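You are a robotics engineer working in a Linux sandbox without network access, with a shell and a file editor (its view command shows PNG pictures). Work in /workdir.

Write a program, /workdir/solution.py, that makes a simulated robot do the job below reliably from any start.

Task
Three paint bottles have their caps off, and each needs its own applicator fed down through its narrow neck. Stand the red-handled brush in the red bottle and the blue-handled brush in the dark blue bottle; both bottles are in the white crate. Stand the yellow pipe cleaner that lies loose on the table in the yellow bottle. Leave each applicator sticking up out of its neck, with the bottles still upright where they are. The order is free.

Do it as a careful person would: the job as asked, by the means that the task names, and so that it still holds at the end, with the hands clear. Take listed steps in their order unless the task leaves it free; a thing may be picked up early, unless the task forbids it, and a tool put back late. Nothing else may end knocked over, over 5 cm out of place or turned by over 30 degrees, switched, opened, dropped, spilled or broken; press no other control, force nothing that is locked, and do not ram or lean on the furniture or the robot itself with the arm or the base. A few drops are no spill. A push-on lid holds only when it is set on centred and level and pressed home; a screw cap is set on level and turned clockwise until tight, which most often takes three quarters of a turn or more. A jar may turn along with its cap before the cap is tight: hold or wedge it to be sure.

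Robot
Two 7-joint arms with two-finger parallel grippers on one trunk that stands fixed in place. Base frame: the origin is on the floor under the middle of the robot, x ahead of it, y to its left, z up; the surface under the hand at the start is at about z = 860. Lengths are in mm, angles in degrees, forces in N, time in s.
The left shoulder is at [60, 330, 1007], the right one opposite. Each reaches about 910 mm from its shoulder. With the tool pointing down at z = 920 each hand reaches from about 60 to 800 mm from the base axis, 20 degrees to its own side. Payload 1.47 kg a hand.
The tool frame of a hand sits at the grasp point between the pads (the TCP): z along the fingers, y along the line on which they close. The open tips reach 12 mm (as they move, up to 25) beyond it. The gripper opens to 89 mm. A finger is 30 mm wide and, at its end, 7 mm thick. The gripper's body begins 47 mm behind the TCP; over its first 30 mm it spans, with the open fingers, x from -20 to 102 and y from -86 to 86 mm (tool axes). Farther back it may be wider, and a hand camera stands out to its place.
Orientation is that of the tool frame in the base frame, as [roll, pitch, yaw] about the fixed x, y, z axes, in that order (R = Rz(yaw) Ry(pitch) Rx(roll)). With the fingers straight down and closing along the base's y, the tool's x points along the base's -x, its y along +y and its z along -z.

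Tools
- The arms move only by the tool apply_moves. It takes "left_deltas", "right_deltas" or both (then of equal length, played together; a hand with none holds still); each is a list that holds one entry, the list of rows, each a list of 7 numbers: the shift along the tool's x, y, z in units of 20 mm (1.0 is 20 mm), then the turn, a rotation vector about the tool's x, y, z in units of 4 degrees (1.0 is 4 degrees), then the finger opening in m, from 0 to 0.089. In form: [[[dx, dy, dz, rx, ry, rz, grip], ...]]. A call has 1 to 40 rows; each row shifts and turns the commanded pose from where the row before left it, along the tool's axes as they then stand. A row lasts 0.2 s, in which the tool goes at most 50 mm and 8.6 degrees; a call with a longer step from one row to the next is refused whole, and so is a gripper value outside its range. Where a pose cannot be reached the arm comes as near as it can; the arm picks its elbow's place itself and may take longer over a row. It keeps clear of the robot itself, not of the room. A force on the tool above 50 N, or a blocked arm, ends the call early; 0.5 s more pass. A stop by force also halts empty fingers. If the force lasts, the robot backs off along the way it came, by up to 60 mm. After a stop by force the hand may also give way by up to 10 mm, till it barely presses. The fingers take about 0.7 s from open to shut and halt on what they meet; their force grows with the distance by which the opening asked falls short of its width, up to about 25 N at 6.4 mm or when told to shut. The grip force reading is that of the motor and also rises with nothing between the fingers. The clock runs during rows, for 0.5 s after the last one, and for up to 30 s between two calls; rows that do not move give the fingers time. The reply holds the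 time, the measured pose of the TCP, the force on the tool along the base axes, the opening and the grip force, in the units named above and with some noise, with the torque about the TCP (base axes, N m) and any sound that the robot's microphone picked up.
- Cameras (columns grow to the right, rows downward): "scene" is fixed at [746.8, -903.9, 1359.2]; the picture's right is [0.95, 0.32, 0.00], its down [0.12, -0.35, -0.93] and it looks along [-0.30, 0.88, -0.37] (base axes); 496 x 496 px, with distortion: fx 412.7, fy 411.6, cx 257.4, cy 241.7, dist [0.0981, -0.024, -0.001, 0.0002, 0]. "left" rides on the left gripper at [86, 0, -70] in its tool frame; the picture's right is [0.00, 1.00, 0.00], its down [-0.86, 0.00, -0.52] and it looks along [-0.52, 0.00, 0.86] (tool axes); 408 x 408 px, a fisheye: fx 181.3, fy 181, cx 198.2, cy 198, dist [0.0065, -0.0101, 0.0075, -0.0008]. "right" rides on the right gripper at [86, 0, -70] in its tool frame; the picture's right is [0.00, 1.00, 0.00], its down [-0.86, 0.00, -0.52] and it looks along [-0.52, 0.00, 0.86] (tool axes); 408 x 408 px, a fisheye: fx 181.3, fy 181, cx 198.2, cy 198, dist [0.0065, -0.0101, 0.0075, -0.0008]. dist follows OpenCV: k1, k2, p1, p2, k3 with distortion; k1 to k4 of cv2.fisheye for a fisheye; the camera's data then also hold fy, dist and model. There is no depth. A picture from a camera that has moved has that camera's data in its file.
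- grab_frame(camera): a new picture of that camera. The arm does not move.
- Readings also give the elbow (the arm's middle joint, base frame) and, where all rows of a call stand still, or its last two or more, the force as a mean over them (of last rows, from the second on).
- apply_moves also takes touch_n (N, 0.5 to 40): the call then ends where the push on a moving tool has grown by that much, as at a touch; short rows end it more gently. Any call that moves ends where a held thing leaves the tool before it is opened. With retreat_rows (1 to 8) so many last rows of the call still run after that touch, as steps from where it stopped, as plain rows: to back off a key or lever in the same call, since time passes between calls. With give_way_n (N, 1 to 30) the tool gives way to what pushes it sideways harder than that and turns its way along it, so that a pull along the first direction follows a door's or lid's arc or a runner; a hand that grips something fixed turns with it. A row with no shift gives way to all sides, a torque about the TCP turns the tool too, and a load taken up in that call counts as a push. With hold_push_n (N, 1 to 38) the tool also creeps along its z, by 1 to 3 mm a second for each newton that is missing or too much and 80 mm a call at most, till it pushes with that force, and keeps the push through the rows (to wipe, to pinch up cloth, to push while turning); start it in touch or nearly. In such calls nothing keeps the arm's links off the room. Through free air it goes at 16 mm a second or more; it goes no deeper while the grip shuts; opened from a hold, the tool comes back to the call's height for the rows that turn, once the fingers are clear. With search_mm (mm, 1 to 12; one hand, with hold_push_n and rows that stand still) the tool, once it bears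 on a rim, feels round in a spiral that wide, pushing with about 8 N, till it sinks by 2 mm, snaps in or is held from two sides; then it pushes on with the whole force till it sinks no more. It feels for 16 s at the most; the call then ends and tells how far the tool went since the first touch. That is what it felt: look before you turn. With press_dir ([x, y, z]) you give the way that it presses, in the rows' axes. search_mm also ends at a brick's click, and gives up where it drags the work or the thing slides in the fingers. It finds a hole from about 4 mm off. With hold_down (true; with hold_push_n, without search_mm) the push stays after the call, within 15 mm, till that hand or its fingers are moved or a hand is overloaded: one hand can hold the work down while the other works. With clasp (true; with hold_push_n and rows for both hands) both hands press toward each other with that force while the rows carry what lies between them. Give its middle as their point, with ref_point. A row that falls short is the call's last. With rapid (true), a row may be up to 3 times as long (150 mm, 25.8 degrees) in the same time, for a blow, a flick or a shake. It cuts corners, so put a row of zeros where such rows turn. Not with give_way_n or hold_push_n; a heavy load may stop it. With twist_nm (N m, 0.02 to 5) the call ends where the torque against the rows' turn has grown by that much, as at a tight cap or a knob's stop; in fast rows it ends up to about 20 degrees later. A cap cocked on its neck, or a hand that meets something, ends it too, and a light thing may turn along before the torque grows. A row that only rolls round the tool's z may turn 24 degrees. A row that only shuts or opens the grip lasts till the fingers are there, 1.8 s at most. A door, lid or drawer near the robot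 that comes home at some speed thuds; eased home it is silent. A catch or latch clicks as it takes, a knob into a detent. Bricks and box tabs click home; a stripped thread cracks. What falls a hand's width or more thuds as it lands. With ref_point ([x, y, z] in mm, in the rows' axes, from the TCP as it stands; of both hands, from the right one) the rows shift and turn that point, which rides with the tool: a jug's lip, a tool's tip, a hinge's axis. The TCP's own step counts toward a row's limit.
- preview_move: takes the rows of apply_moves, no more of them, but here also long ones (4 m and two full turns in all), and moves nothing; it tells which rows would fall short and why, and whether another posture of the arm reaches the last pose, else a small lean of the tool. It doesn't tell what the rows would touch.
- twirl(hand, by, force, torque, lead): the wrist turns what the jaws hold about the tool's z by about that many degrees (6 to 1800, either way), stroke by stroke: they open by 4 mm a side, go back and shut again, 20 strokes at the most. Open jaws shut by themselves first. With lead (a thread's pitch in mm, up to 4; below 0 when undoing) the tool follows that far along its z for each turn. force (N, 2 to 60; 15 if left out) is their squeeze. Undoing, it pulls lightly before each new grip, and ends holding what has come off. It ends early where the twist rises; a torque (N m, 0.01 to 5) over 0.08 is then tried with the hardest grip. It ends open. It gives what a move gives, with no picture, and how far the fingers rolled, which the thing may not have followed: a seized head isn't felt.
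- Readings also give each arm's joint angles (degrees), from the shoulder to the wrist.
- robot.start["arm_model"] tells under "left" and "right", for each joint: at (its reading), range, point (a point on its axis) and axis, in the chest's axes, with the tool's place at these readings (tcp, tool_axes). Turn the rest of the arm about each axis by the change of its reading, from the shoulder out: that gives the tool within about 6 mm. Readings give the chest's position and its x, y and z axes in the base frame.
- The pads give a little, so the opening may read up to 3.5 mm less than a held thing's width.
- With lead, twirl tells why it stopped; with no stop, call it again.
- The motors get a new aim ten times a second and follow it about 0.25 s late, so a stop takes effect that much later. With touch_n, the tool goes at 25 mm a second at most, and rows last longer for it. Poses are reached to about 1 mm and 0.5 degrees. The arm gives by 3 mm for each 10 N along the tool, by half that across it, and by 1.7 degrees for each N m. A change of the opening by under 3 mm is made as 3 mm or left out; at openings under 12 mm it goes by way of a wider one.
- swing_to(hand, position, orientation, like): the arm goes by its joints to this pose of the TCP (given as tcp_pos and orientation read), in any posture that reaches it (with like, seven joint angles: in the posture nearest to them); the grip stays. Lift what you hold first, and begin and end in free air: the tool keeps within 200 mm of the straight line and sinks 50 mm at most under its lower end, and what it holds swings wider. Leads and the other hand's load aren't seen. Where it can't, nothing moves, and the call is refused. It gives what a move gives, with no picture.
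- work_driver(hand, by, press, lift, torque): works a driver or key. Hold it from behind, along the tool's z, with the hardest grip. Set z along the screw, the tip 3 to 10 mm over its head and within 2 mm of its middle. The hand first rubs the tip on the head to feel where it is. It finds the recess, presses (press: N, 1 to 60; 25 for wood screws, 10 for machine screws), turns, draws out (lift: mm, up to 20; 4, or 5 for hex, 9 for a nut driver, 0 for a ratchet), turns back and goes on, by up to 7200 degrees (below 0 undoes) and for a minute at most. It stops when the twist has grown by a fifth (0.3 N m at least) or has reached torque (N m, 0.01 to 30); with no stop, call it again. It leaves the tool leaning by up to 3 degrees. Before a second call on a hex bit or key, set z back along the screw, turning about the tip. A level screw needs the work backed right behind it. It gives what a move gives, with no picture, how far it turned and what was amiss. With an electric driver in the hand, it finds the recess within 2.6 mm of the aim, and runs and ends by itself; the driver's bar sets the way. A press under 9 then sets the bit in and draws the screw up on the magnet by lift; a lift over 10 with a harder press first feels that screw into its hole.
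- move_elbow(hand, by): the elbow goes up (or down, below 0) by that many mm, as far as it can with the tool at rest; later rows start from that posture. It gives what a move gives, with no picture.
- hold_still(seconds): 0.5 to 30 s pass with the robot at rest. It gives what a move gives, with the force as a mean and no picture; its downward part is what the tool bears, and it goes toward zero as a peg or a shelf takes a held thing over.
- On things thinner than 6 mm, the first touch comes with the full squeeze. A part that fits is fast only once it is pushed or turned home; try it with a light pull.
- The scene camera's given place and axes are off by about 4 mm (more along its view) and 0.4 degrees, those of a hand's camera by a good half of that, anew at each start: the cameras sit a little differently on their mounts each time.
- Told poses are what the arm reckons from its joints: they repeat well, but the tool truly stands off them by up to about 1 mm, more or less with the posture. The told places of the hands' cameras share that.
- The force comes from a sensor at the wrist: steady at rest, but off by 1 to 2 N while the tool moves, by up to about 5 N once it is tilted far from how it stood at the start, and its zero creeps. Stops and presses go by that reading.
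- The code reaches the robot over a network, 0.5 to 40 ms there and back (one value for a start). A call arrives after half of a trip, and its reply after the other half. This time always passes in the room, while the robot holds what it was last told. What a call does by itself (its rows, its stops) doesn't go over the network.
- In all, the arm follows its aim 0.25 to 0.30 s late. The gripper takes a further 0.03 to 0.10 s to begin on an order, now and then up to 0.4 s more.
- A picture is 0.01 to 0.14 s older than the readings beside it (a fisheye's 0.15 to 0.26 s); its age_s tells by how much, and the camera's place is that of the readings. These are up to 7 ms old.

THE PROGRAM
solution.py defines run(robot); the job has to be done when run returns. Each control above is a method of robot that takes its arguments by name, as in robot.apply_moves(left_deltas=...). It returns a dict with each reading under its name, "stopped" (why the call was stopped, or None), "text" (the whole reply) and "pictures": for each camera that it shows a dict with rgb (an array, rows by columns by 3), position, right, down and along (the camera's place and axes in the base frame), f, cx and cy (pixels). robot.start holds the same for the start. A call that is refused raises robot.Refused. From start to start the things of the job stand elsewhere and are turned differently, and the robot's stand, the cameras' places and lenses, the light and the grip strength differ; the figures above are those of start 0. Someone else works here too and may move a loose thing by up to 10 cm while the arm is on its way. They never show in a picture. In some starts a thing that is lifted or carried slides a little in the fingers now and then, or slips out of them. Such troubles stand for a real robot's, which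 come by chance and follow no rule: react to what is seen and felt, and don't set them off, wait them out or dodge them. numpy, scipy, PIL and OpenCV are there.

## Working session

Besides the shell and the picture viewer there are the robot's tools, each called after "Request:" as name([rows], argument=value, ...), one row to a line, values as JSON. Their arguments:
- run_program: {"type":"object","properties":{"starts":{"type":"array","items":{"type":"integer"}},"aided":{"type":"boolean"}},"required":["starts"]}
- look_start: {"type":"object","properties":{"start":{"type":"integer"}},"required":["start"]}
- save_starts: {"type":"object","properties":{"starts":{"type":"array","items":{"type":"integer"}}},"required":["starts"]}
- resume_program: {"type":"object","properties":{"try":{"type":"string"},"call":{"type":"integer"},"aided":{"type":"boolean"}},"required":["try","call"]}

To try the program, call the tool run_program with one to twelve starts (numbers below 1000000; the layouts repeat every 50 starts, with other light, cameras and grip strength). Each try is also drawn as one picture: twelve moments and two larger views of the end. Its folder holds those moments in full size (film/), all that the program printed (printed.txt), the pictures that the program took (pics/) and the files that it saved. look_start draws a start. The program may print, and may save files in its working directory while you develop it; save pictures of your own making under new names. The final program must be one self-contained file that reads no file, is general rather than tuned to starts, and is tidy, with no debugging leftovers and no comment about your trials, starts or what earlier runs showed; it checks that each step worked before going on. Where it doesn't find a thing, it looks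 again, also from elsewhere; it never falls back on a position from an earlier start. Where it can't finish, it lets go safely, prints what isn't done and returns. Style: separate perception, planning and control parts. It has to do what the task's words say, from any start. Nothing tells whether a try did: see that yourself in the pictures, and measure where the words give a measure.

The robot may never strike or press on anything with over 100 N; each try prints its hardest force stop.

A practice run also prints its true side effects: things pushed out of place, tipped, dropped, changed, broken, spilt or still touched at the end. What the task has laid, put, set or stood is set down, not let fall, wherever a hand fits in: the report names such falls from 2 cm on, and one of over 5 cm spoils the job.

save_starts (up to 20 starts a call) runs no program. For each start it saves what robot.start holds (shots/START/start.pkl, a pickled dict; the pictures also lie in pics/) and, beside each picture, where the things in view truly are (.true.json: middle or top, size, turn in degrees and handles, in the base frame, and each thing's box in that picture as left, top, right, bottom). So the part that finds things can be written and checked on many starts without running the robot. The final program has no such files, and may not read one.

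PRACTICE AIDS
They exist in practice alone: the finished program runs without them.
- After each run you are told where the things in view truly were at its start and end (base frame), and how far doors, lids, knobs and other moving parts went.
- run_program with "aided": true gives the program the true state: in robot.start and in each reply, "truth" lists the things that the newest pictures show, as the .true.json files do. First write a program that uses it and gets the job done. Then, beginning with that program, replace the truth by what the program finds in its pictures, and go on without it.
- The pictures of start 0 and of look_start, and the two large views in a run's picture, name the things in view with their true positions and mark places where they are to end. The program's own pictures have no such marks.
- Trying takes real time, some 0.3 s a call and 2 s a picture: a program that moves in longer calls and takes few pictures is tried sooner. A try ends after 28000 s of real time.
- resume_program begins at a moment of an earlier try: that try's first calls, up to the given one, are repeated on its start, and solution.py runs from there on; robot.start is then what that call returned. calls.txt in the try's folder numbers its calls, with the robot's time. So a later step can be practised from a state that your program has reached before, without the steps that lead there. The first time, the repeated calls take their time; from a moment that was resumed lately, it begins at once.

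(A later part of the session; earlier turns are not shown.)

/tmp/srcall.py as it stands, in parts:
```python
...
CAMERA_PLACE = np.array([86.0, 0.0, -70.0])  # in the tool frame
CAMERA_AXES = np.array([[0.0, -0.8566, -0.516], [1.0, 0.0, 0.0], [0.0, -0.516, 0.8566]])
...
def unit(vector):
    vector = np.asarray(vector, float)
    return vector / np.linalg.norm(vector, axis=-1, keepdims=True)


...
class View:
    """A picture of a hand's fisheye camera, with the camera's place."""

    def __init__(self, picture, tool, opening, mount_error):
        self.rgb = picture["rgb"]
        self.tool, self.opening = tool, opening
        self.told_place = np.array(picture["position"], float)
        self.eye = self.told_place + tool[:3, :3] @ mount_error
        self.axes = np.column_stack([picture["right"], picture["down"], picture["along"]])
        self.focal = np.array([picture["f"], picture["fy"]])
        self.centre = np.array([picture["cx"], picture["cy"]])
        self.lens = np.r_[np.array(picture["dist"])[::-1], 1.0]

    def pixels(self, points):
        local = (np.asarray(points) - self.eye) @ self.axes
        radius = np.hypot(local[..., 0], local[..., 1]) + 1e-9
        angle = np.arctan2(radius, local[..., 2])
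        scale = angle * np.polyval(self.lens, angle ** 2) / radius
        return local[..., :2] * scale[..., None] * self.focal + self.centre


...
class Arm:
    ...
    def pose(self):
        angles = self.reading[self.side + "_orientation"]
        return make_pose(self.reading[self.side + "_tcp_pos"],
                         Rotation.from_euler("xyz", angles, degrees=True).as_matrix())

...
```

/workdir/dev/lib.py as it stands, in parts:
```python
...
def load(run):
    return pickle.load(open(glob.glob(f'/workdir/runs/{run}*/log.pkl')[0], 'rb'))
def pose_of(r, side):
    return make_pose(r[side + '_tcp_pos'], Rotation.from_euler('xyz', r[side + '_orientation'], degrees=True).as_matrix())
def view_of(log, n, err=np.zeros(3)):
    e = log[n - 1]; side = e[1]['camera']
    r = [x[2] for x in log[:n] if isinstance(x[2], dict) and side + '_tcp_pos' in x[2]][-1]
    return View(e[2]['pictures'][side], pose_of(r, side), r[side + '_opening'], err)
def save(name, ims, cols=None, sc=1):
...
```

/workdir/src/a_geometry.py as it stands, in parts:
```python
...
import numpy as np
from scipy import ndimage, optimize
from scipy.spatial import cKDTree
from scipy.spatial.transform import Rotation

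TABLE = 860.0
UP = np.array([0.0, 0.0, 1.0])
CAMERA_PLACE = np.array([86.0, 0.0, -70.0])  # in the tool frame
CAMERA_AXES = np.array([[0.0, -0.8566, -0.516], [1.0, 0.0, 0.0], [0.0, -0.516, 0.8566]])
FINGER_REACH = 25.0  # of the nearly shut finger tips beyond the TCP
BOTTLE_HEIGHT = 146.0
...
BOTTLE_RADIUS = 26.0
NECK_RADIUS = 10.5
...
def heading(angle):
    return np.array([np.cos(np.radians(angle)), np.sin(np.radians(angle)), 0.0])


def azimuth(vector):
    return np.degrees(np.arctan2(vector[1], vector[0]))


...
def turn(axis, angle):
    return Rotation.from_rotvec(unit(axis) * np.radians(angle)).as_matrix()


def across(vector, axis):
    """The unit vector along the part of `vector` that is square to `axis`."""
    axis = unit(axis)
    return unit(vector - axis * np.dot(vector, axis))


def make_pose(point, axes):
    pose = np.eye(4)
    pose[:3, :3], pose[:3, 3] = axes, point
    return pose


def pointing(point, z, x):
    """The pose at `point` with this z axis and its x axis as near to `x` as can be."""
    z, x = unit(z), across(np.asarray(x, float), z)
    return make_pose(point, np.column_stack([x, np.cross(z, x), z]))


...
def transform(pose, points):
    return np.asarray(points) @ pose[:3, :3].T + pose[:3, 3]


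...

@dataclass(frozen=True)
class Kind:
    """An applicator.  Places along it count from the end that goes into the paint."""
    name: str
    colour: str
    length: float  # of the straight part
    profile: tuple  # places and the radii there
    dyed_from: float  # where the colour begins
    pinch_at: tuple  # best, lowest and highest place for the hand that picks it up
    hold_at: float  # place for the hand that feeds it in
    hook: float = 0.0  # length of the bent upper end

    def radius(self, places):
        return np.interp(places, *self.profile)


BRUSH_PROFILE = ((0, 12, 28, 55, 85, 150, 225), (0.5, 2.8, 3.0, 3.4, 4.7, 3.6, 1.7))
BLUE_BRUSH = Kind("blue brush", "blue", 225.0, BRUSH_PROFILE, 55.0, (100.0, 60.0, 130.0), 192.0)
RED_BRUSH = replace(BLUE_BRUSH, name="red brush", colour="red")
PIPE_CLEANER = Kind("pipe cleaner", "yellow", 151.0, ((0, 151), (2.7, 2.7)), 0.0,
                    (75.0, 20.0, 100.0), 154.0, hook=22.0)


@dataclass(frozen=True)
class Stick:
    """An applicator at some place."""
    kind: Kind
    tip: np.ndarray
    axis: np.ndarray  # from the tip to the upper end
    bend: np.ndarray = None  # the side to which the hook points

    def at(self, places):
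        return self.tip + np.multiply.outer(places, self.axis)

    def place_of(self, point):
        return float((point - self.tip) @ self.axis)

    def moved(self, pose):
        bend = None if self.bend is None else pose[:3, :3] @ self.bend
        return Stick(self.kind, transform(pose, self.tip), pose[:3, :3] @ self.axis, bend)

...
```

View /workdir/v/a.png

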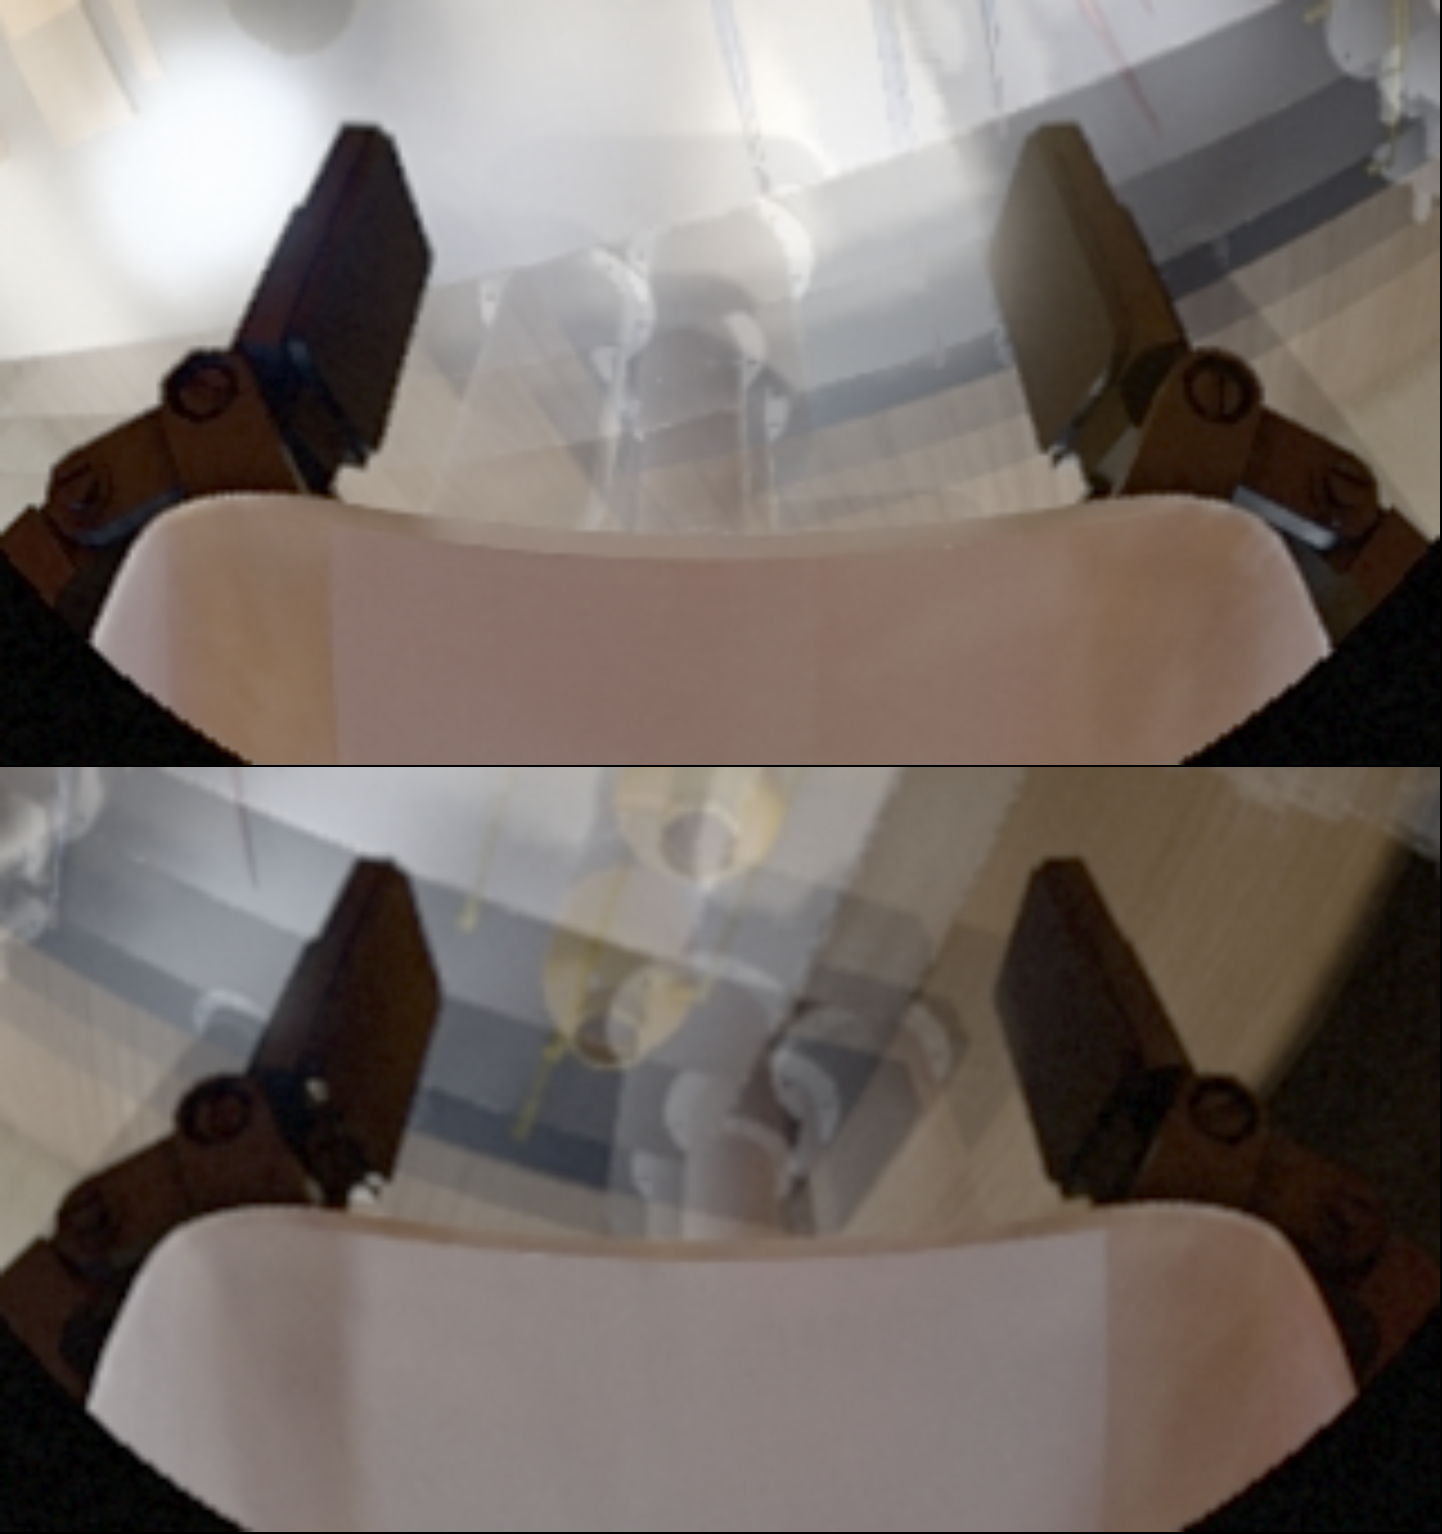

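```bash
cd /workdir; cat > /tmp/cal.py <<'EOF'
import sys; sys.path.insert(0,'/workdir/dev')
from lib import *
S=[pickle.load(open(f'shots/{i}/start.pkl','rb')) for i in range(40)]
V=[View(s['pictures'][h],pose_of(s,h),s[h+'_opening'],np.zeros(3)) for s in S for h in ('left','right')]
loc=np.array([(v.eye-v.tool[:3,3])@v.tool[:3,:3] for v in V]); print(loc.mean(0),loc.std(0))
print(np.round(np.mean([v.tool[:3,:3].T@v.axes for v in V],0),4).tolist())
v0=V[0]
def ray(u,v):
    x=(u-198.2)/181.3;y=(v-198)/181;r=np.hypot(x,y);t=r
    for _ in range(5): t=r/np.polyval(v0.lens,t*t)
    return CAMERA_AXES@np.array([np.sin(t)*x/r,np.sin(t)*y/r,np.cos(t)])
def on(u,v,ax,val):
    r=ray(u,v); return CAMERA_PLACE+r*(val-CAMERA_PLACE[ax])/r[ax]
P=lambda a,b:(a/4.5+40-0.4+1,b/4.5+205-0.4-4)
segs=[(on(*P(243,335),0,14),on(*P(292,218),0,14)),(on(*P(308,198),0,15),on(*P(338,135),0,15)),(on(*P(347,124),0,15),on(*P(375,124),0,15)),
 (on(*P(394,148),1,-44.4),on(*P(428,245),1,-44.4)),(on(*P(430,272),1,-44.4),on(*P(388,430),1,-44.4)),
 (on(*P(300,497),2,-47),on(*P(215,495),2,-47)),(on(*P(150,532),0,26),on(*P(98,625),0,26))]
segs=np.array(segs); print(segs)
def proj(p,v=v0):
    l=(p-CAMERA_PLACE)@CAMERA_AXES; r=np.hypot(l[...,0],l[...,1]); a=np.arctan2(r,l[...,2]); return l[...,:2]*(a*np.polyval(v.lens,a*a)/r)[...,None]*v.focal+v.centre
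def model(segs):
    both=np.concatenate([segs,segs[:,::-1]*[1,-1,1]])
    pts=np.linspace(both[:,0],both[:,1],8).reshape(-1,3); d=np.tile(both[:,1]-both[:,0],(8,1))
    t=unit(proj(pts+0.01*d)-proj(pts)); return pts,np.stack([t[:,1],-t[:,0]],1)
def grads(rgbs):
    g=cv2.GaussianBlur(np.log(np.mean(rgbs,axis=(0,3))+20),(0,0),0.9); return np.gradient(g)[::-1]
def sc(G,pts,n,e):
    px=proj(pts-e[...,None,:]); c=[ndimage.map_coordinates(g,[px[...,1],px[...,0]],order=1) for g in G]
    return np.tanh((c[0]*n[:,0]+c[1]*n[:,1])/0.25).mean(-1)
def fit(G,pts,n):
    e=np.zeros(3)
    for span,k in ((7,15),(1,7),(0.3,7)):
        c=e+np.array(list(product(np.linspace(-span,span,k),repeat=3))); s=sc(G,pts,n,c); e=c[s.argmax()]
    return e,s.max()
Gs=[grads([v.rgb]) for v in V]
for it in range(4):
    pts,n=model(segs); R=[fit(G,pts,n) for G in Gs]; E=np.array([r[0] for r in R]); s=np.array([r[1] for r in R])
    print(E.mean(0),E.std(0),np.abs(E).max(0),s.mean().round(3),s.min().round(3))
    segs=segs-E.mean(0); E=E-E.mean(0)
    if it==3: break
    for i in range(len(segs)):
        t=unit(segs[i,1]-segs[i,0]); nn=unit(np.cross(t,segs[i].mean(0)-CAMERA_PLACE))
        def f(x):
            s2=segs[i:i+1].copy(); s2[0,0]+=x[0]*nn; s2[0,1]+=x[1]*nn; p,m=model(s2); return -np.mean([sc(G,p,m,e) for G,e in zip(Gs,E)])
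        r=optimize.minimize(f,[0,0],method='Nelder-Mead',options=dict(initial_simplex=[[0,0],[.6,0],[0,.6]],xatol=.03,fatol=1e-3)); segs[i,0]+=r.x[0]*nn; segs[i,1]+=r.x[1]*nn
        if it==2: print(i,r.x,round(r.fun,2))
print(segs.round(1).reshape(-1,6).tolist()); print(np.sort(s).round(2).tolist()[:12]); print(E[:8])
start, log = load('007'); pts,n=model(segs)
for ns in ((2,6,10,14),(4,8,12,16)):
    print(fit(grads([view_of(log,k).rgb for k in ns]),pts,n),[fit(grads([view_of(log,k).rgb]),pts,n)[0] for k in ns])
EOF
python3 /tmp/cal.py
```

```text
[ 85.6   0.1 -69.8] [0.6 0.6 0.2]
[[0.0002, -0.8559, -0.5171], [1.0, 0.0001, 0.0003], [-0.0002, -0.5171, 0.8559]]
[[[ 14.  -52.  -25.5]
  [ 14.  -52.7  -6.8]]

 [[ 15.  -51.1  -4. ]
  [ 15.  -51.4   8.5]]

 [[ 15.  -50.8  10.9]
  [ 15.  -46.5  11.2]]

 [[ 11.1 -44.4  10.7]
  [-10.4 -44.4  11.4]]

 [[-14.3 -44.4   9. ]
  [-15.7 -44.4 -19.7]]

 [[ 23.5 -33.5 -47. ]
  [ 18.4 -44.8 -47. ]]

 [[ 26.  -44.6 -54.6]
  [ 26.  -46.4 -64.2]]]
[-2.3  0.1  0.2] [1.7 1.3 2.5] [5.4 3.2 8.3] 0.646 0.549
[ 0.1  0.2 -0.1] [1.7 1.3 2.6] [6.7 3.1 8.3] 0.691 0.568
[ 0.1  0.2 -0. ] [1.7 1.3 2.6] [6.7 3.1 8.3] 0.69 0.565
0 [-0.1 -0.1] -0.55
1 [-0.1 -0.1] -0.44
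2 [-0.1  0. ] -0.41
3 [0.1 0.2] -0.75
4 [0.1 0.1] -0.79
5 [0.  0.1] -0.89
6 [0.1 0.1] -0.96
[ 0.   0.2 -0. ] [1.7 1.3 2.6] [6.6 3.1 8.3] 0.689 0.563
[[16.2, -52.8, -25.6, 15.8, -53.0, -6.8], [16.8, -51.4, -4.0, 16.7, -51.4, 8.4], [16.5, -51.5, 10.3, 16.5, -47.2, 10.7], [13.2, -44.4, 11.0, -8.3, -44.7, 11.5], [-12.5, -44.3, 9.0, -13.7, -44.8, -19.7], [25.8, -34.2, -46.7, 20.5, -45.4, -47.2], [28.2, -45.4, -54.6, 28.0, -46.9, -64.2]]
[0.56, 0.57, 0.58, 0.59, 0.59, 0.6, 0.61, 0.61, 0.62, 0.62, 0.62, 0.62]
[[-1.6 -0.3  1. ]
 [ 2.9 -0.5 -4.3]
 [-1.6 -1.6 -2.8]
 [-2.7  1.9  2.4]
 [ 2.5  0.4  1.8]
 [ 0.1 -1.  -2.7]
 [-0.8 -1.1  1.3]
 [ 2.4 -0.1 -3. ]]
(array([2.9, 0.6, 1.5]), np.float64(0.862408408825859)) [array([3. , 0.6, 1.5]), array([2.9, 0.6, 1.6]), array([2.9, 0.5, 1.6]), array([2.9, 0.6, 1.5])]
(array([ 0.7, -0.9, -3.1]), np.float64(0.8651628490186908)) [array([ 0.6, -0.8, -3.1]), array([ 0.7, -0.9, -3.2]), array([ 0.6, -0.8, -3.1]), array([ 0.7, -0.9, -3.1])]
```

```bash
cd /workdir; cat > /tmp/t.py <<'EOF'
import sys; sys.path.insert(0,'/workdir/dev')
from lib import *
np.set_printoptions(precision=2)
start, log = load('007')
for side in ('left','right'):
    V=[view_of(log,i+1) for i,e in enumerate(log) if e[0]=='grab_frame' and e[1]['camera']==side]
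    loc=np.array([(v.eye-v.tool[:3,3])@v.tool[:3,:3] for v in V]); print(loc.mean(0),loc.std(0)); print(loc[:8])
    print(np.array([Rotation.from_matrix(v.tool[:3,:3].T@v.axes@CAMERA_AXES.T).as_rotvec(degrees=True) for v in V]).std(0))
# repeated readings of a resting hand
R=[e[2] for e in log[27:43] if isinstance(e[2],dict) and 'left_tcp_pos' in e[2]]
print(np.array([r['left_tcp_pos']+r['left_orientation']+r['left_joint angles'] for r in R]))
print(log[31][2]['taken'], log[31][2]['text'])
EOF
python3 /tmp/t.py
```

```text
[ 85.86   0.22 -69.59] [0.27 0.33 0.2 ]
[[ 86.46   0.55 -69.88]
 [ 86.24   0.68 -69.87]
 [ 86.1    0.39 -69.9 ]
 [ 86.36   0.78 -69.84]
 [ 85.86   0.38 -69.47]
 [ 85.97   0.37 -69.71]
 [ 85.69   0.67 -69.67]
 [ 86.07   0.43 -70.05]]
[0.04 0.03 0.03]
[ 85.43   0.11 -70.24] [0.33 0.23 0.35]
[[ 85.64   0.39 -69.93]
 [ 85.28   0.37 -69.82]
 [ 85.57   0.14 -69.79]
 [ 85.5    0.03 -69.76]
 [ 85.56  -0.13 -69.85]
 [ 85.58   0.49 -69.8 ]
 [ 85.83   0.18 -69.6 ]
 [ 85.3    0.   -70.28]]
[0.05 0.06 0.04]
[[ 330.2  470.4 1200.1  180.   -14.8   19.8  -27.8  -39.8   -0.9  116.6    1.7   88.6   -8.5]
 [ 330.1  469.9 1199.9  180.   -14.8   19.9  -27.8  -39.9   -0.8  116.6    1.7   88.6   -8.5]
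 [ 330.1  470.1 1199.9  180.   -14.8   19.8  -27.8  -39.9   -0.8  116.6    1.7   88.5   -8.5]
 [ 330.1  470.1 1199.9  180.   -14.8   19.8  -27.8  -39.9   -0.8  116.6    1.7   88.5   -8.5]
 [ 330.1  470.1 1199.9  180.   -14.8   19.8  -27.8  -39.8   -0.8  116.6    1.7   88.5   -8.5]
 [ 330.1  470.  1199.9  180.   -14.8   19.8  -27.8  -39.8   -0.8  116.6    1.7   88.5   -8.5]
 [ 330.1  470.  1199.9  180.   -14.8   19.8  -27.8  -39.9   -0.8  116.6    1.7   88.5   -8.5]
 [ 330.2  470.1 1199.9  180.   -14.8   19.8  -27.8  -39.9   -0.8  116.6    1.7   88.5   -8.5]
 [ 330.2  470.  1199.9  180.   -14.8   19.8  -27.8  -39.8   -0.8  116.6    1.7   88.5   -8.5]
 [ 330.3  469.9 1199.9  180.   -14.8   19.8  -27.8  -39.8   -0.8  116.6    1.7   88.6   -8.5]
 [ 330.3  470.  1199.8  180.   -14.8   19.8  -27.8  -39.8   -0.8  116.6    1.7   88.6   -8.5]]
 taken
```

```bash
cd /workdir; python3 - <<'EOF'
p='src/a_geometry.py'; s=open(p).read()
i=s.index("@dataclass(frozen=True)\nclass Kind")
s=s[:i]+'''@dataclass(frozen=True)
class Kind:
    """An applicator.  Places along it count from the end that goes into the paint."""
    name: str
    colour: str
    length: float  # of the straight part
    profile: tuple  # places and the radii there
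    dyed_from: float  # where the colour begins
    pinch_at: tuple  # best, lowest and highest place for the hand that picks it up
    hold_at: float  # place for the hand that feeds it in
    hook: tuple = None  # how far the bent upper end goes on, and how far to the side

    def radius(self, places):
        return np.interp(places, *self.profile)


BRUSH_PROFILE = ((0, 12, 29, 59, 90, 150, 225), (0.8, 2.8, 2.8, 3.3, 4.5, 3.7, 1.3))
BLUE_BRUSH = Kind("blue brush", "blue", 225.0, BRUSH_PROFILE, 59.0, (105.0, 65.0, 145.0), 190.0)
RED_BRUSH = replace(BLUE_BRUSH, name="red brush", colour="red")
PIPE_CLEANER = Kind("pipe cleaner", "yellow", 152.0, ((0, 152), (2.7, 2.7)), 0.0,
                    (72.0, 17.0, 107.0), 153.0, hook=(13.0, 19.0))


@dataclass(frozen=True)
class Stick:
    """An applicator at some place."""
    kind: Kind
    tip: np.ndarray
    axis: np.ndarray  # from the tip to the upper end
    bend: np.ndarray  # square to the axis: the side to which a hook points

    def at(self, places):
        return self.tip + np.multiply.outer(places, self.axis)

    def place_of(self, point):
        return float((point - self.tip) @ self.axis)

    def moved(self, pose):
        return Stick(self.kind, transform(pose, self.tip), pose[:3, :3] @ self.axis, pose[:3, :3] @ self.bend)

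    def offset_from(self, other):
        """How far the farther end lies from that of `other`."""
        ends = [0.0, self.kind.length]
        return np.linalg.norm(self.at(ends) - other.at(ends), axis=1).max()

    def hook_points(self, shares):
        onward, aside = self.kind.hook
        return self.at(self.kind.length) + np.outer(shares, onward * self.axis + aside * self.bend)

    def balls(self):
        places = np.linspace(0, self.kind.length, 30)
        shaft = balls(self.at(places), self.kind.radius(places))
        return np.vstack([shaft, balls(self.hook_points([0.3, 0.6, 1.0]), 2.7)]) if self.kind.hook else shaft


def bottle_balls(neck):
    """Spheres that fill the upright bottle whose rim is centred at `neck`."""
    depths = np.arange(38.0, BOTTLE_HEIGHT, 10.0)
    return np.vstack([balls(neck - np.outer(depths, UP), BOTTLE_RADIUS + 1),
                      balls([neck - 5 * UP + 7 * heading(a) for a in range(0, 360, 60)], 6.0)])
'''
s=s.replace("CAMERA_AXES = np.array([[0.0, -0.8566, -0.516], [1.0, 0.0, 0.0], [0.0, -0.516, 0.8566]])","CAMERA_AXES = np.array([[0.0, -0.8559, -0.5171], [1.0, 0.0, 0.0], [0.0, -0.5171, 0.8559]])")
s=s.replace("from scipy import ndimage, optimize\nfrom scipy.spatial import cKDTree\n","from scipy import ndimage\n")
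open(p,'w').write(s)
EOF
cat > src/b_perception.py <<'EOF'


# ============================================================== perception

# Edges of one finger and of the gripper's body, from point to point in the tool frame,
# as the hand's own camera sees them with the jaws wide open.
HAND_OUTLINE = np.reshape([
    [16.2, -52.8, -25.6, 15.8, -53.0, -6.8], [16.8, -51.4, -4.0, 16.7, -51.4, 8.4],
    [16.5, -51.5, 10.3, 16.5, -47.2, 10.7], [13.2, -44.4, 11.0, -8.3, -44.7, 11.5],
    [-12.5, -44.3, 9.0, -13.7, -44.8, -19.7], [25.8, -34.2, -46.7, 20.5, -45.4, -47.2],
    [28.2, -45.4, -54.6, 28.0, -46.9, -64.2]], (-1, 2, 3))

# A colour shows by the lesser of two weighted sums of red, green and blue.
STICK_DYES = {"red": ((1, -1, 0), (1, 0, -1)), "blue": ((-1, 0, 1), (0, -2, 2)), "yellow": ((-1, 2, -1), (1, 0, -1))}
BOTTLE_DYES = {"red": ((1, -1, 0), (1, 0, -1)), "blue": ((-2, 0, 2), (-2, 2, 0)), "yellow": ((0, 1, -1), (1, 0, -1))}


class View:
    """A picture of a hand's fisheye camera, with the camera's place."""

    def __init__(self, picture, tool, opening, mount_error):
        self.rgb = picture["rgb"]
        self.tool = tool
        self.eye = np.array(picture["position"], float) + tool[:3, :3] @ mount_error
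        self.axes = np.column_stack([picture["right"], picture["down"], picture["along"]])
        self.focal = np.array([picture["f"], picture["fy"]])
        self.centre = np.array([picture["cx"], picture["cy"]])
        self.lens = np.r_[np.array(picture["dist"])[::-1], 1.0]
        self.room = np.where(self.room_mask(opening)[..., None], self.rgb, np.nan).astype(np.float32)

    def project(self, local):
        radius = np.hypot(local[..., 0], local[..., 1]) + 1e-9
        angle = np.arctan2(radius, local[..., 2]).clip(max=1.4)
        scale = angle * np.polyval(self.lens, angle ** 2) / radius
        return local[..., :2] * scale[..., None] * self.focal + self.centre

    def pixels(self, points):
        return self.project((np.asarray(points) - self.eye) @ self.axes)

    def room_mask(self, opening):
        """The pixels that show neither the hand itself nor the black corners."""
        mask = np.zeros(self.rgb.shape[:2], np.uint8)
        cv2.circle(mask, (mask.shape[1] // 2, mask.shape[0] // 2), int(0.47 * mask.shape[0]), 1, -1)
        mask[int(self.pixels(transform(self.tool, [26.0, 38.0, -44.0]))[1]):] = 0
        inner, tip = opening / 2, FINGER_REACH - 13.5 * (opening / 89) ** 2
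        for side, (near, far, end) in product((1, -1), ((-0.5, 10, tip + 1), (8, 45, tip - 34))):
            corners = list(product((-16, 17), (side * (inner + near), side * (inner + far)), (-50, end)))
            outline = cv2.convexHull(self.pixels(transform(self.tool, corners)).round().astype(np.int32))
            cv2.fillConvexPoly(mask, outline, 0)
        return mask > 0

    def colours(self, points):
        """What the picture shows at a grid of points; NaN where they are out of sight."""
        return cv2.remap(self.room, self.pixels(points).astype(np.float32), None, cv2.INTER_LINEAR,
                         borderValue=(np.nan,) * 3)


def blur(image, sigma):
    return cv2.GaussianBlur(np.asarray(image, np.float32), (0, 0), sigma)


def soft(values, half):
    """Squeezes values into -1 to 1; `half` goes to one half."""
    return values / (np.abs(values) + half)


def average(layers, weights=None):
    """The weighted mean of maps, leaving out where one has no value; NaN where none has."""
    layers = np.asarray(layers)
    weights = np.isfinite(layers) * (1.0 if weights is None else np.asarray(weights))
    total = weights.sum(axis=0)
    return (np.nan_to_num(layers) * weights).sum(axis=0) / np.where(total > 0, total, np.nan)


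def dye(colours, sums):
    """How strongly colours tend to a hue, whatever their brightness."""
    return (colours @ np.float32(sums).T).min(axis=-1) / (colours.sum(axis=-1) + 40)


def grid(frame, reach_x, reach_y, step):
    """Points on the x-y plane of a frame, around its origin."""
    xs, ys = (np.arange(-(reach // step), reach // step + 1) * step for reach in (reach_x, reach_y))
    return frame[:3, 3] + xs[None, :, None] * frame[:3, 0] + ys[:, None, None] * frame[:3, 1]


def level(x, y, z):
    return make_pose([x, y, z], np.eye(3))


def find_mount_error(views):
    """How far a camera sits from its told place, by where it sees the open hand."""
    edges = np.concatenate([HAND_OUTLINE, HAND_OUTLINE[:, ::-1] * [1, -1, 1]])
    points = np.linspace(edges[:, 0], edges[:, 1], 8).reshape(-1, 3)

    def pixels(places):
        return views[0].project((places - CAMERA_PLACE) @ CAMERA_AXES)

    along = unit(pixels(points + 0.01 * np.tile(edges[:, 1] - edges[:, 0], (8, 1))) - pixels(points))
    slopes = np.gradient(blur(np.log(np.mean([view.rgb for view in views], axis=(0, 3)) + 20), 0.9))
    error = np.zeros(3)
    for span, count in ((9.0, 19), (1.0, 7), (0.3, 7)):
        trials = error + np.array(list(product(np.linspace(-span, span, count), repeat=3)))
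        where = pixels(points - trials[:, None])[..., ::-1].transpose(2, 0, 1)
        down, right = (ndimage.map_coordinates(slope, where, order=1) for slope in slopes)
        error = trials[np.tanh(4 * (right * along[:, 1] - down * along[:, 0])).mean(axis=1).argmax()]
    return error


# -------------------------------------------------------------- applicators

def ridges(image, step):
    """How far each cell stands out from both its flanks, above and below it in the map."""
    known = np.isfinite(image)
    smooth = blur(np.nan_to_num(image), 1.3 / step) / blur(known, 1.3 / step).clip(1e-3)
    smooth[~known] = np.nan
    flank = int(round(7.5 / step))
    return np.nan_to_num(smooth - np.fmax(np.roll(smooth, flank, axis=0), np.roll(smooth, -flank, axis=0)))


def match_stick(kind, cues_at, frame, reach, angles, step):
    """The best fit of a stick on the x-y plane of `frame`, and the strength of each cue along it.

    The stick's middle lies within `reach` (along x, along y) of the origin and its axis at one of
    the `angles` from x.  `cues_at` turns a grid of points into a list of (map, half, first place):
    the stick should show in that map as a ridge of height `half` or more, from that place upward.
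    """
    guard = 16.0
    half_length = kind.length / 2 + guard
    sin = np.abs(np.sin(np.radians(angles))).max()
    extent = (reach[0] + half_length, reach[1] + half_length * sin + 12)
    cues = cues_at(grid(frame, *extent, step))
    middle = np.array(cues[0][0].shape[::-1]) // 2
    places = np.arange(-(half_length // step), half_length // step + 1) * step + kind.length / 2
    best = (-np.inf,)
    for angle in angles:
        spin = turn(UP, angle)[:2, :2]
        free = np.abs(spin) @ reach // step
        size = (free + [half_length // step, 12 // step]).astype(int)
        to_map = np.column_stack([spin, middle - spin @ size])
        score, strengths = 0, []
        for image, half, first in cues:
            turned = cv2.warpAffine(np.float32(image), to_map, 2 * size + 1, borderValue=np.nan,
                                    flags=cv2.INTER_LINEAR | cv2.WARP_INVERSE_MAP)
            evidence = soft(ridges(turned, step), half).clip(-0.2)
            inside = (places >= first) & (places <= kind.length)
            beyond = ~inside & (places >= first - guard)
            strengths.append(cv2.filter2D(evidence, -1, (inside / inside.sum())[None]))
            score = score + strengths[-1] - cv2.filter2D(evidence.clip(0), -1, (beyond / inside.sum())[None])
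        edge = size - free.astype(int)
        score = score[edge[1]:-edge[1], edge[0]:-edge[0]]
        cell = np.array(np.unravel_index(score.argmax(), score.shape))
        if score.max() > best[0]:
            best = (score.max(), angle, spin @ (cell[::-1] - free) * step,
                    [float(strength[tuple(cell + edge[::-1])]) for strength in strengths])
    _, angle, shift, strengths = best
    axis = frame[:3, :3] @ heading(angle)
    return Stick(kind, transform(frame, [*shift, 0]) - kind.length / 2 * axis, axis, -frame[:3, 2]), strengths


def frame_of(stick, normal):
    """The frame at the stick's middle with x along it and z along `normal`."""
    return pointing(stick.at(stick.kind.length / 2), normal, stick.axis)


def search_stick(kind, cues_at, frame, reach, swing):
    """A coarse search within `swing` degrees either way, and then a fine one."""
    stick, _ = match_stick(kind, cues_at, frame, reach, np.arange(-swing, swing + 1, 2.5), 1.5)
    return match_stick(kind, cues_at, frame_of(stick, frame[:3, 2]), (12, 4), np.arange(-2.5, 2.6, 0.25), 0.5)


def table_cues(kind, views):
    """A lying stick shows by its colour; the bare end of a brush shows by its contrast alone."""
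    def cues_at(points):
        colours = [view.colours(points) for view in views]
        cues = [(average([dye(seen, STICK_DYES[kind.colour]) for seen in colours]), 0.04, kind.dyed_from)]
        if kind.dyed_from:
            size = int(10 / np.linalg.norm(points[0, 1] - points[0, 0])) * 2 + 1
            usual = [cv2.medianBlur(np.nan_to_num(seen, nan=90).astype(np.uint8), size) for seen in colours]
            odd = [np.abs(np.log((seen + 20) / (plain + 20.0))).mean(axis=2) for seen, plain in zip(colours, usual)]
            cues.append((average(odd), 0.1, 0.0))
        return cues
    return cues_at


def fit_hook(stick, views, turns, slides=(0.0,)):
    """The stick, turned about and slid along its axis so that its hook is best seen, and how well."""
    trials = [replace(stick, tip=stick.at(slide), bend=turn(stick.axis, angle) @ stick.bend)
              for angle, slide in product(turns, slides)]
    points = np.array([np.vstack([trial.hook_points(np.linspace(0.3, 0.9, 6)), trial.at([2, 5, 8, -4, -7, -10])])
                       for trial in trials])
    seen = np.nan_to_num(average([dye(view.colours(points), STICK_DYES[stick.kind.colour]) for view in views]))
    hook = seen[:, :6].mean(axis=1)
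    best = np.argmax(hook + 0.4 * (seen[:, 6:9].mean(axis=1) - seen[:, 9:].mean(axis=1)))
    return trials[best], hook[best]


def find_lying(kind, views, centre, reach):
    """The applicator that lies anywhere within `reach` (along x, along y) of `centre`, or None."""
    frame = level(*centre[:2], TABLE + kind.radius(kind.length / 2))
    stick, strengths = search_stick(kind, table_cues(kind, views), frame, reach, 180)
    if strengths[0] < 0.35:
        return None
    if kind.hook:
        flipped = replace(stick, tip=stick.at(kind.length), axis=-stick.axis)
        fits = [fit_hook(way, views, np.arange(-90, 91, 7.5), np.arange(-14, 15, 2.0)) for way in (stick, flipped)]
        stick = max(fits, key=lambda fit: fit[1])[0]
    return stick


def confirm_lying(stick, view):
    """The stick's exact place, if it still lies about where it was, or None."""
    found, strengths = search_stick(stick.kind, table_cues(stick.kind, [view]), frame_of(stick, UP), (8, 8), 5)
    if strengths[0] < 0.35:
        return None
    tip = found.at(found.place_of(stick.tip)) if abs(found.place_of(stick.tip)) < 12 else found.tip
    return Stick(stick.kind, tip, found.axis, across(stick.bend, found.axis))


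def change(view, other, points):
    """How much two pictures from one place differ at a grid of points, exposure aside."""
    gain = np.nanmedian((view.room + 5) / (other.room + 5), axis=(0, 1))
    return np.abs(np.log((view.colours(points) + 14) / (other.colours(points) * gain + 14))).mean(axis=2)


def find_held(load, sightings):
    """How a stick sits in the fingers, in the tool frame, or None.

    Each sighting is the pose of the holding tool, a view of it, and a view from the same place
    with the tool elsewhere.  Flat pads keep the stick in the tool's x-z plane.
    """
    def cues_at(points):
        places = [transform(tool, points) for tool, _, _ in sightings]
        changes = [change(view, other, where) for (_, view, other), where in zip(sightings, places)]
        dyes = [dye(view.colours(where), STICK_DYES[load.kind.colour]) for (_, view, _), where in zip(sightings, places)]
        return [(np.prod(changes, axis=0) ** (1 / len(changes)), 0.12, 0.0), (average(dyes), 0.06, load.kind.dyed_from)]

    frame = frame_of(load, [0, 1, 0])
    frame[1, 3] = 0.0
    found, strengths = search_stick(load.kind, cues_at, frame, (45, 45), 35)
    if strengths[0] < 0.2 or sum(strengths) < 0.45:
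        return None
    return replace(found, bend=across(load.bend, found.axis))


# -------------------------------------------------------------- bottles

def ring(radius, width, step):
    """A ring-shaped kernel that sums to one, and the outward directions in it."""
    offsets = np.arange(-((radius + 2 * width) // step), (radius + 2 * width) // step + 1) * step
    x, y = np.meshgrid(offsets, offsets)
    distance = np.hypot(x, y) + 1e-6
    kernel = np.exp(-0.5 * ((distance - radius) / width) ** 2)
    return kernel / kernel.sum(), x / distance, y / distance


def neck_scores(colour, views, frame, reach, step):
    """For each cell of a level grid, how much it looks like a dark hole over coloured shoulders."""
    points = grid(frame, reach[0] + 36, reach[1] + 36, step)
    rim, outward_x, outward_y = ring(NECK_RADIUS, max(0.7, 0.6 * step), step)
    shoulders, surround = ring(19.5, 2.5, step)[0], ring(34.0, 2.5, step)[0]
    holes, dyes, weights = [], [], []
    for view in views:
        seen = view.colours(points)
        slope_y, slope_x = np.nan_to_num(np.gradient(blur(np.log(seen.max(axis=2) + 12), 0.7 / step), step))
        size = np.hypot(slope_x, slope_y) + 0.1
        holes.append(cv2.filter2D(slope_x / size, -1, rim * outward_x) + cv2.filter2D(slope_y / size, -1, rim * outward_y))
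        hue = soft(np.nan_to_num(dye(view.colours(points - 24 * UP), BOTTLE_DYES[colour])), 0.15).clip(0)
        dyes.append(cv2.filter2D(hue, -1, shoulders) - 0.4 * cv2.filter2D(hue, -1, surround))
        in_sight = cv2.filter2D(np.isfinite(seen[..., 0]).astype(np.float32), -1, shoulders) > 0.85
        weights.append(in_sight * unit(view.eye - points)[..., 2].clip(0) ** 4)
    trust = np.minimum(np.sum(weights, axis=0) / 0.4, 1)
    scores = trust * np.sqrt(np.nan_to_num(average(holes, weights).clip(0) * average(dyes, weights).clip(0)))
    edge = int(36 // step)
    return scores[edge:-edge, edge:-edge], points[edge:-edge, edge:-edge]


def match_neck(colour, views, centre, reach, lifts, step):
    """The likeliest centre of the rim near `centre`, and its score."""
    found = []
    for lift in lifts:
        scores, points = neck_scores(colour, views, level(*(centre + lift * UP)), reach, step)
        found.append((points.reshape(-1, 3)[scores.argmax()], float(scores.max())))
    return max(found, key=lambda fit: fit[1])


def find_neck(colour, views, centre, reach):
    """The open bottle of this colour within `reach` of `centre`, roughly, or None."""
    neck, score = match_neck(colour, views, np.array([*centre[:2], TABLE + BOTTLE_HEIGHT]), reach, (0, 7, 14), 1.5)
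    return neck if score > 0.2 else None


def confirm_neck(colour, views, neck):
    """The exact centre of the rim, from views close above it, or None."""
    found, score = match_neck(colour, views, neck, (14, 14), np.arange(-12, 13, 2.0), 0.5)
    return found if score > 0.3 else None


# -------------------------------------------------------------- other things

def find_clutter(views, centre, reach):
    """Points on edges that stand above the table: where all views agree on a pattern."""
    step, heights = 2.0, np.arange(0.0, 150.0, 5.0)
    table = grid(level(*centre[:2], TABLE), *reach, step)
    agreement = []
    for height in heights:
        patterns = []
        for view in views:
            shade = np.log(view.colours(table + height * UP) + 20)
            detail = shade - blur(shade, 2.0)
            patterns.append(detail / np.sqrt(cv2.blur(np.nan_to_num(detail ** 2).mean(axis=2), (7, 7)) + 0.0012)[..., None])
        count = np.isfinite(patterns).all(axis=3).sum(axis=0)
        patterns = np.nan_to_num(patterns)
        shared = (patterns.sum(axis=0) ** 2 - (patterns ** 2).sum(axis=0)).mean(axis=2)
        agreement.append(cv2.blur(np.float32(shared / np.maximum(count * (count - 1), 12)), (7, 7)))
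    agreement = np.array(agreement)
    height = heights[agreement.argmax(axis=0)]
    raised = (agreement.max(axis=0) > 0.6) & (agreement.max(axis=0) > agreement[:3].max(axis=0) + 0.3) & (height > 15)
    raised = ndimage.binary_opening(raised, np.ones((2, 2)))
    return (table + height[..., None] * UP)[raised]
EOF
cat > /tmp/t.py <<'EOF'
import sys,time; sys.path.insert(0,'/workdir/dev')
from lib import *
start, log = load('007')
err={}
for side,ns in (('left',(2,6,10,14)),('right',(4,8,12,16))):
    err[side]=find_mount_error([view_of(log,n) for n in ns]); print(err)
vo=lambda n:view_of(log,n,err[log[n-1][1]['camera']])
V=[vo(n) for n in (2,6,10,14,4,8,12,16)]
save('a',[np.nan_to_num(vo(n).room,nan=128) for n in (2,32,73,83)])
for k in (BLUE_BRUSH,RED_BRUSH,PIPE_CLEANER):
    t=time.time(); s=find_lying(k,V,(400,0),(270,380)); print(k.name,s.at(k.length/2),azimuth(-s.axis),s.tip,s.bend,time.time()-t, search_stick(k,table_cues(k,V),frame_of(s,UP),(8,8),5)[1])
    n={'blue':32,'red':97,'yellow':159}[k.colour]; c=confirm_lying(s,vo(n)); print('   low',c.at(k.length/2),azimuth(-c.axis),search_stick(k,table_cues(k,[vo(n)]),frame_of(s,UP),(8,8),5)[1])
t=time.time(); print(match_neck('yellow',V,np.array([400,0,1006.]),(270,380),(0,7,14),1.5),time.time()-t)
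for c,ns in (('blue',(21,23,25)),('red',(87,89,91))):
    n,s=match_neck(c,[vo(19)],np.array([820,60,1006.]),(180,220),(0,7,14),1.5); print(c,n,s); t=time.time(); print(match_neck(c,[vo(k) for k in ns],n,(14,14),np.arange(-12,13,2.),0.5),time.time()-t)
print(match_neck('yellow',[vo(k) for k in (148,150,152)],np.array([363,-183,1006.]),(14,14),np.arange(-12,13,2.),0.5))
t=time.time(); P=np.vstack([find_clutter(V[:4],(420,0),(280,400)),find_clutter(V[4:],(420,0),(280,400))]); print(len(P),time.time()-t)
G=grid(level(420,0,860),280,400,1.0); im=np.nan_to_num(average([v.colours(G) for v in V])); im2=im.copy()
for p in P: cv2.circle(im2,(int(p[0]-140),int(p[1]+400)),1,cv2.applyColorMap(np.uint8([[(p[2]-860)*1.7]]),cv2.COLORMAP_JET)[0,0,::-1].tolist(),-1)
save('b',[im,im2])
EOF
python3 /tmp/t.py
```

```text
{'left': array([3. , 0.6, 1.7])}
{'left': array([3. , 0.6, 1.7]), 'right': array([ 0.7, -0.9, -3. ])}
blue brush [280.6 134.7 864.2] 172.5 [169.  149.4 864.2] [-0. -0. -1.] 9.65404200553894 [0.5575152039527893, 0.36826959252357483]
   low [280.8 136.2 864.2] 172.0 [0.7658178806304932, 0.4143524169921875]
red brush [371.7  36.7 864.2] 18.500000000000018 [478.4  72.4 864.2] [-0. -0. -1.] 9.594987869262695 [0.6992043256759644, 0.700627863407135]
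   low [371.7  36.7 864.2] 17.750000000000014 [0.7107654809951782, 0.4033629596233368]
pipe cleaner [ 239.  -175.   862.7] -0.7500000000000001 [ 315.  -176.   862.7] [ 0.   0.1 -1. ] 1.885833501815796 [0.5510888695716858]
   low [ 238.9 -173.7  862.7] 0.7500000000000001 [0.8271461129188538]
(array([ 364., -183., 1006.]), 0.4222050386721598) 3.168489456176758
blue [ 854.5  126.  1006. ] 0.4413277494876046
(array([ 849.,  125., 1014.]), 0.489146241402795) 0.9196805953979492
red [ 803.5   87.  1006. ] 0.5511046565408374
(array([ 800.5,   87. , 1012. ]), 0.5667308634031887) 0.9302678108215332
(array([ 364.5, -184. ,  994. ]), 0.4672396935189065)
156 3.428999662399292
```

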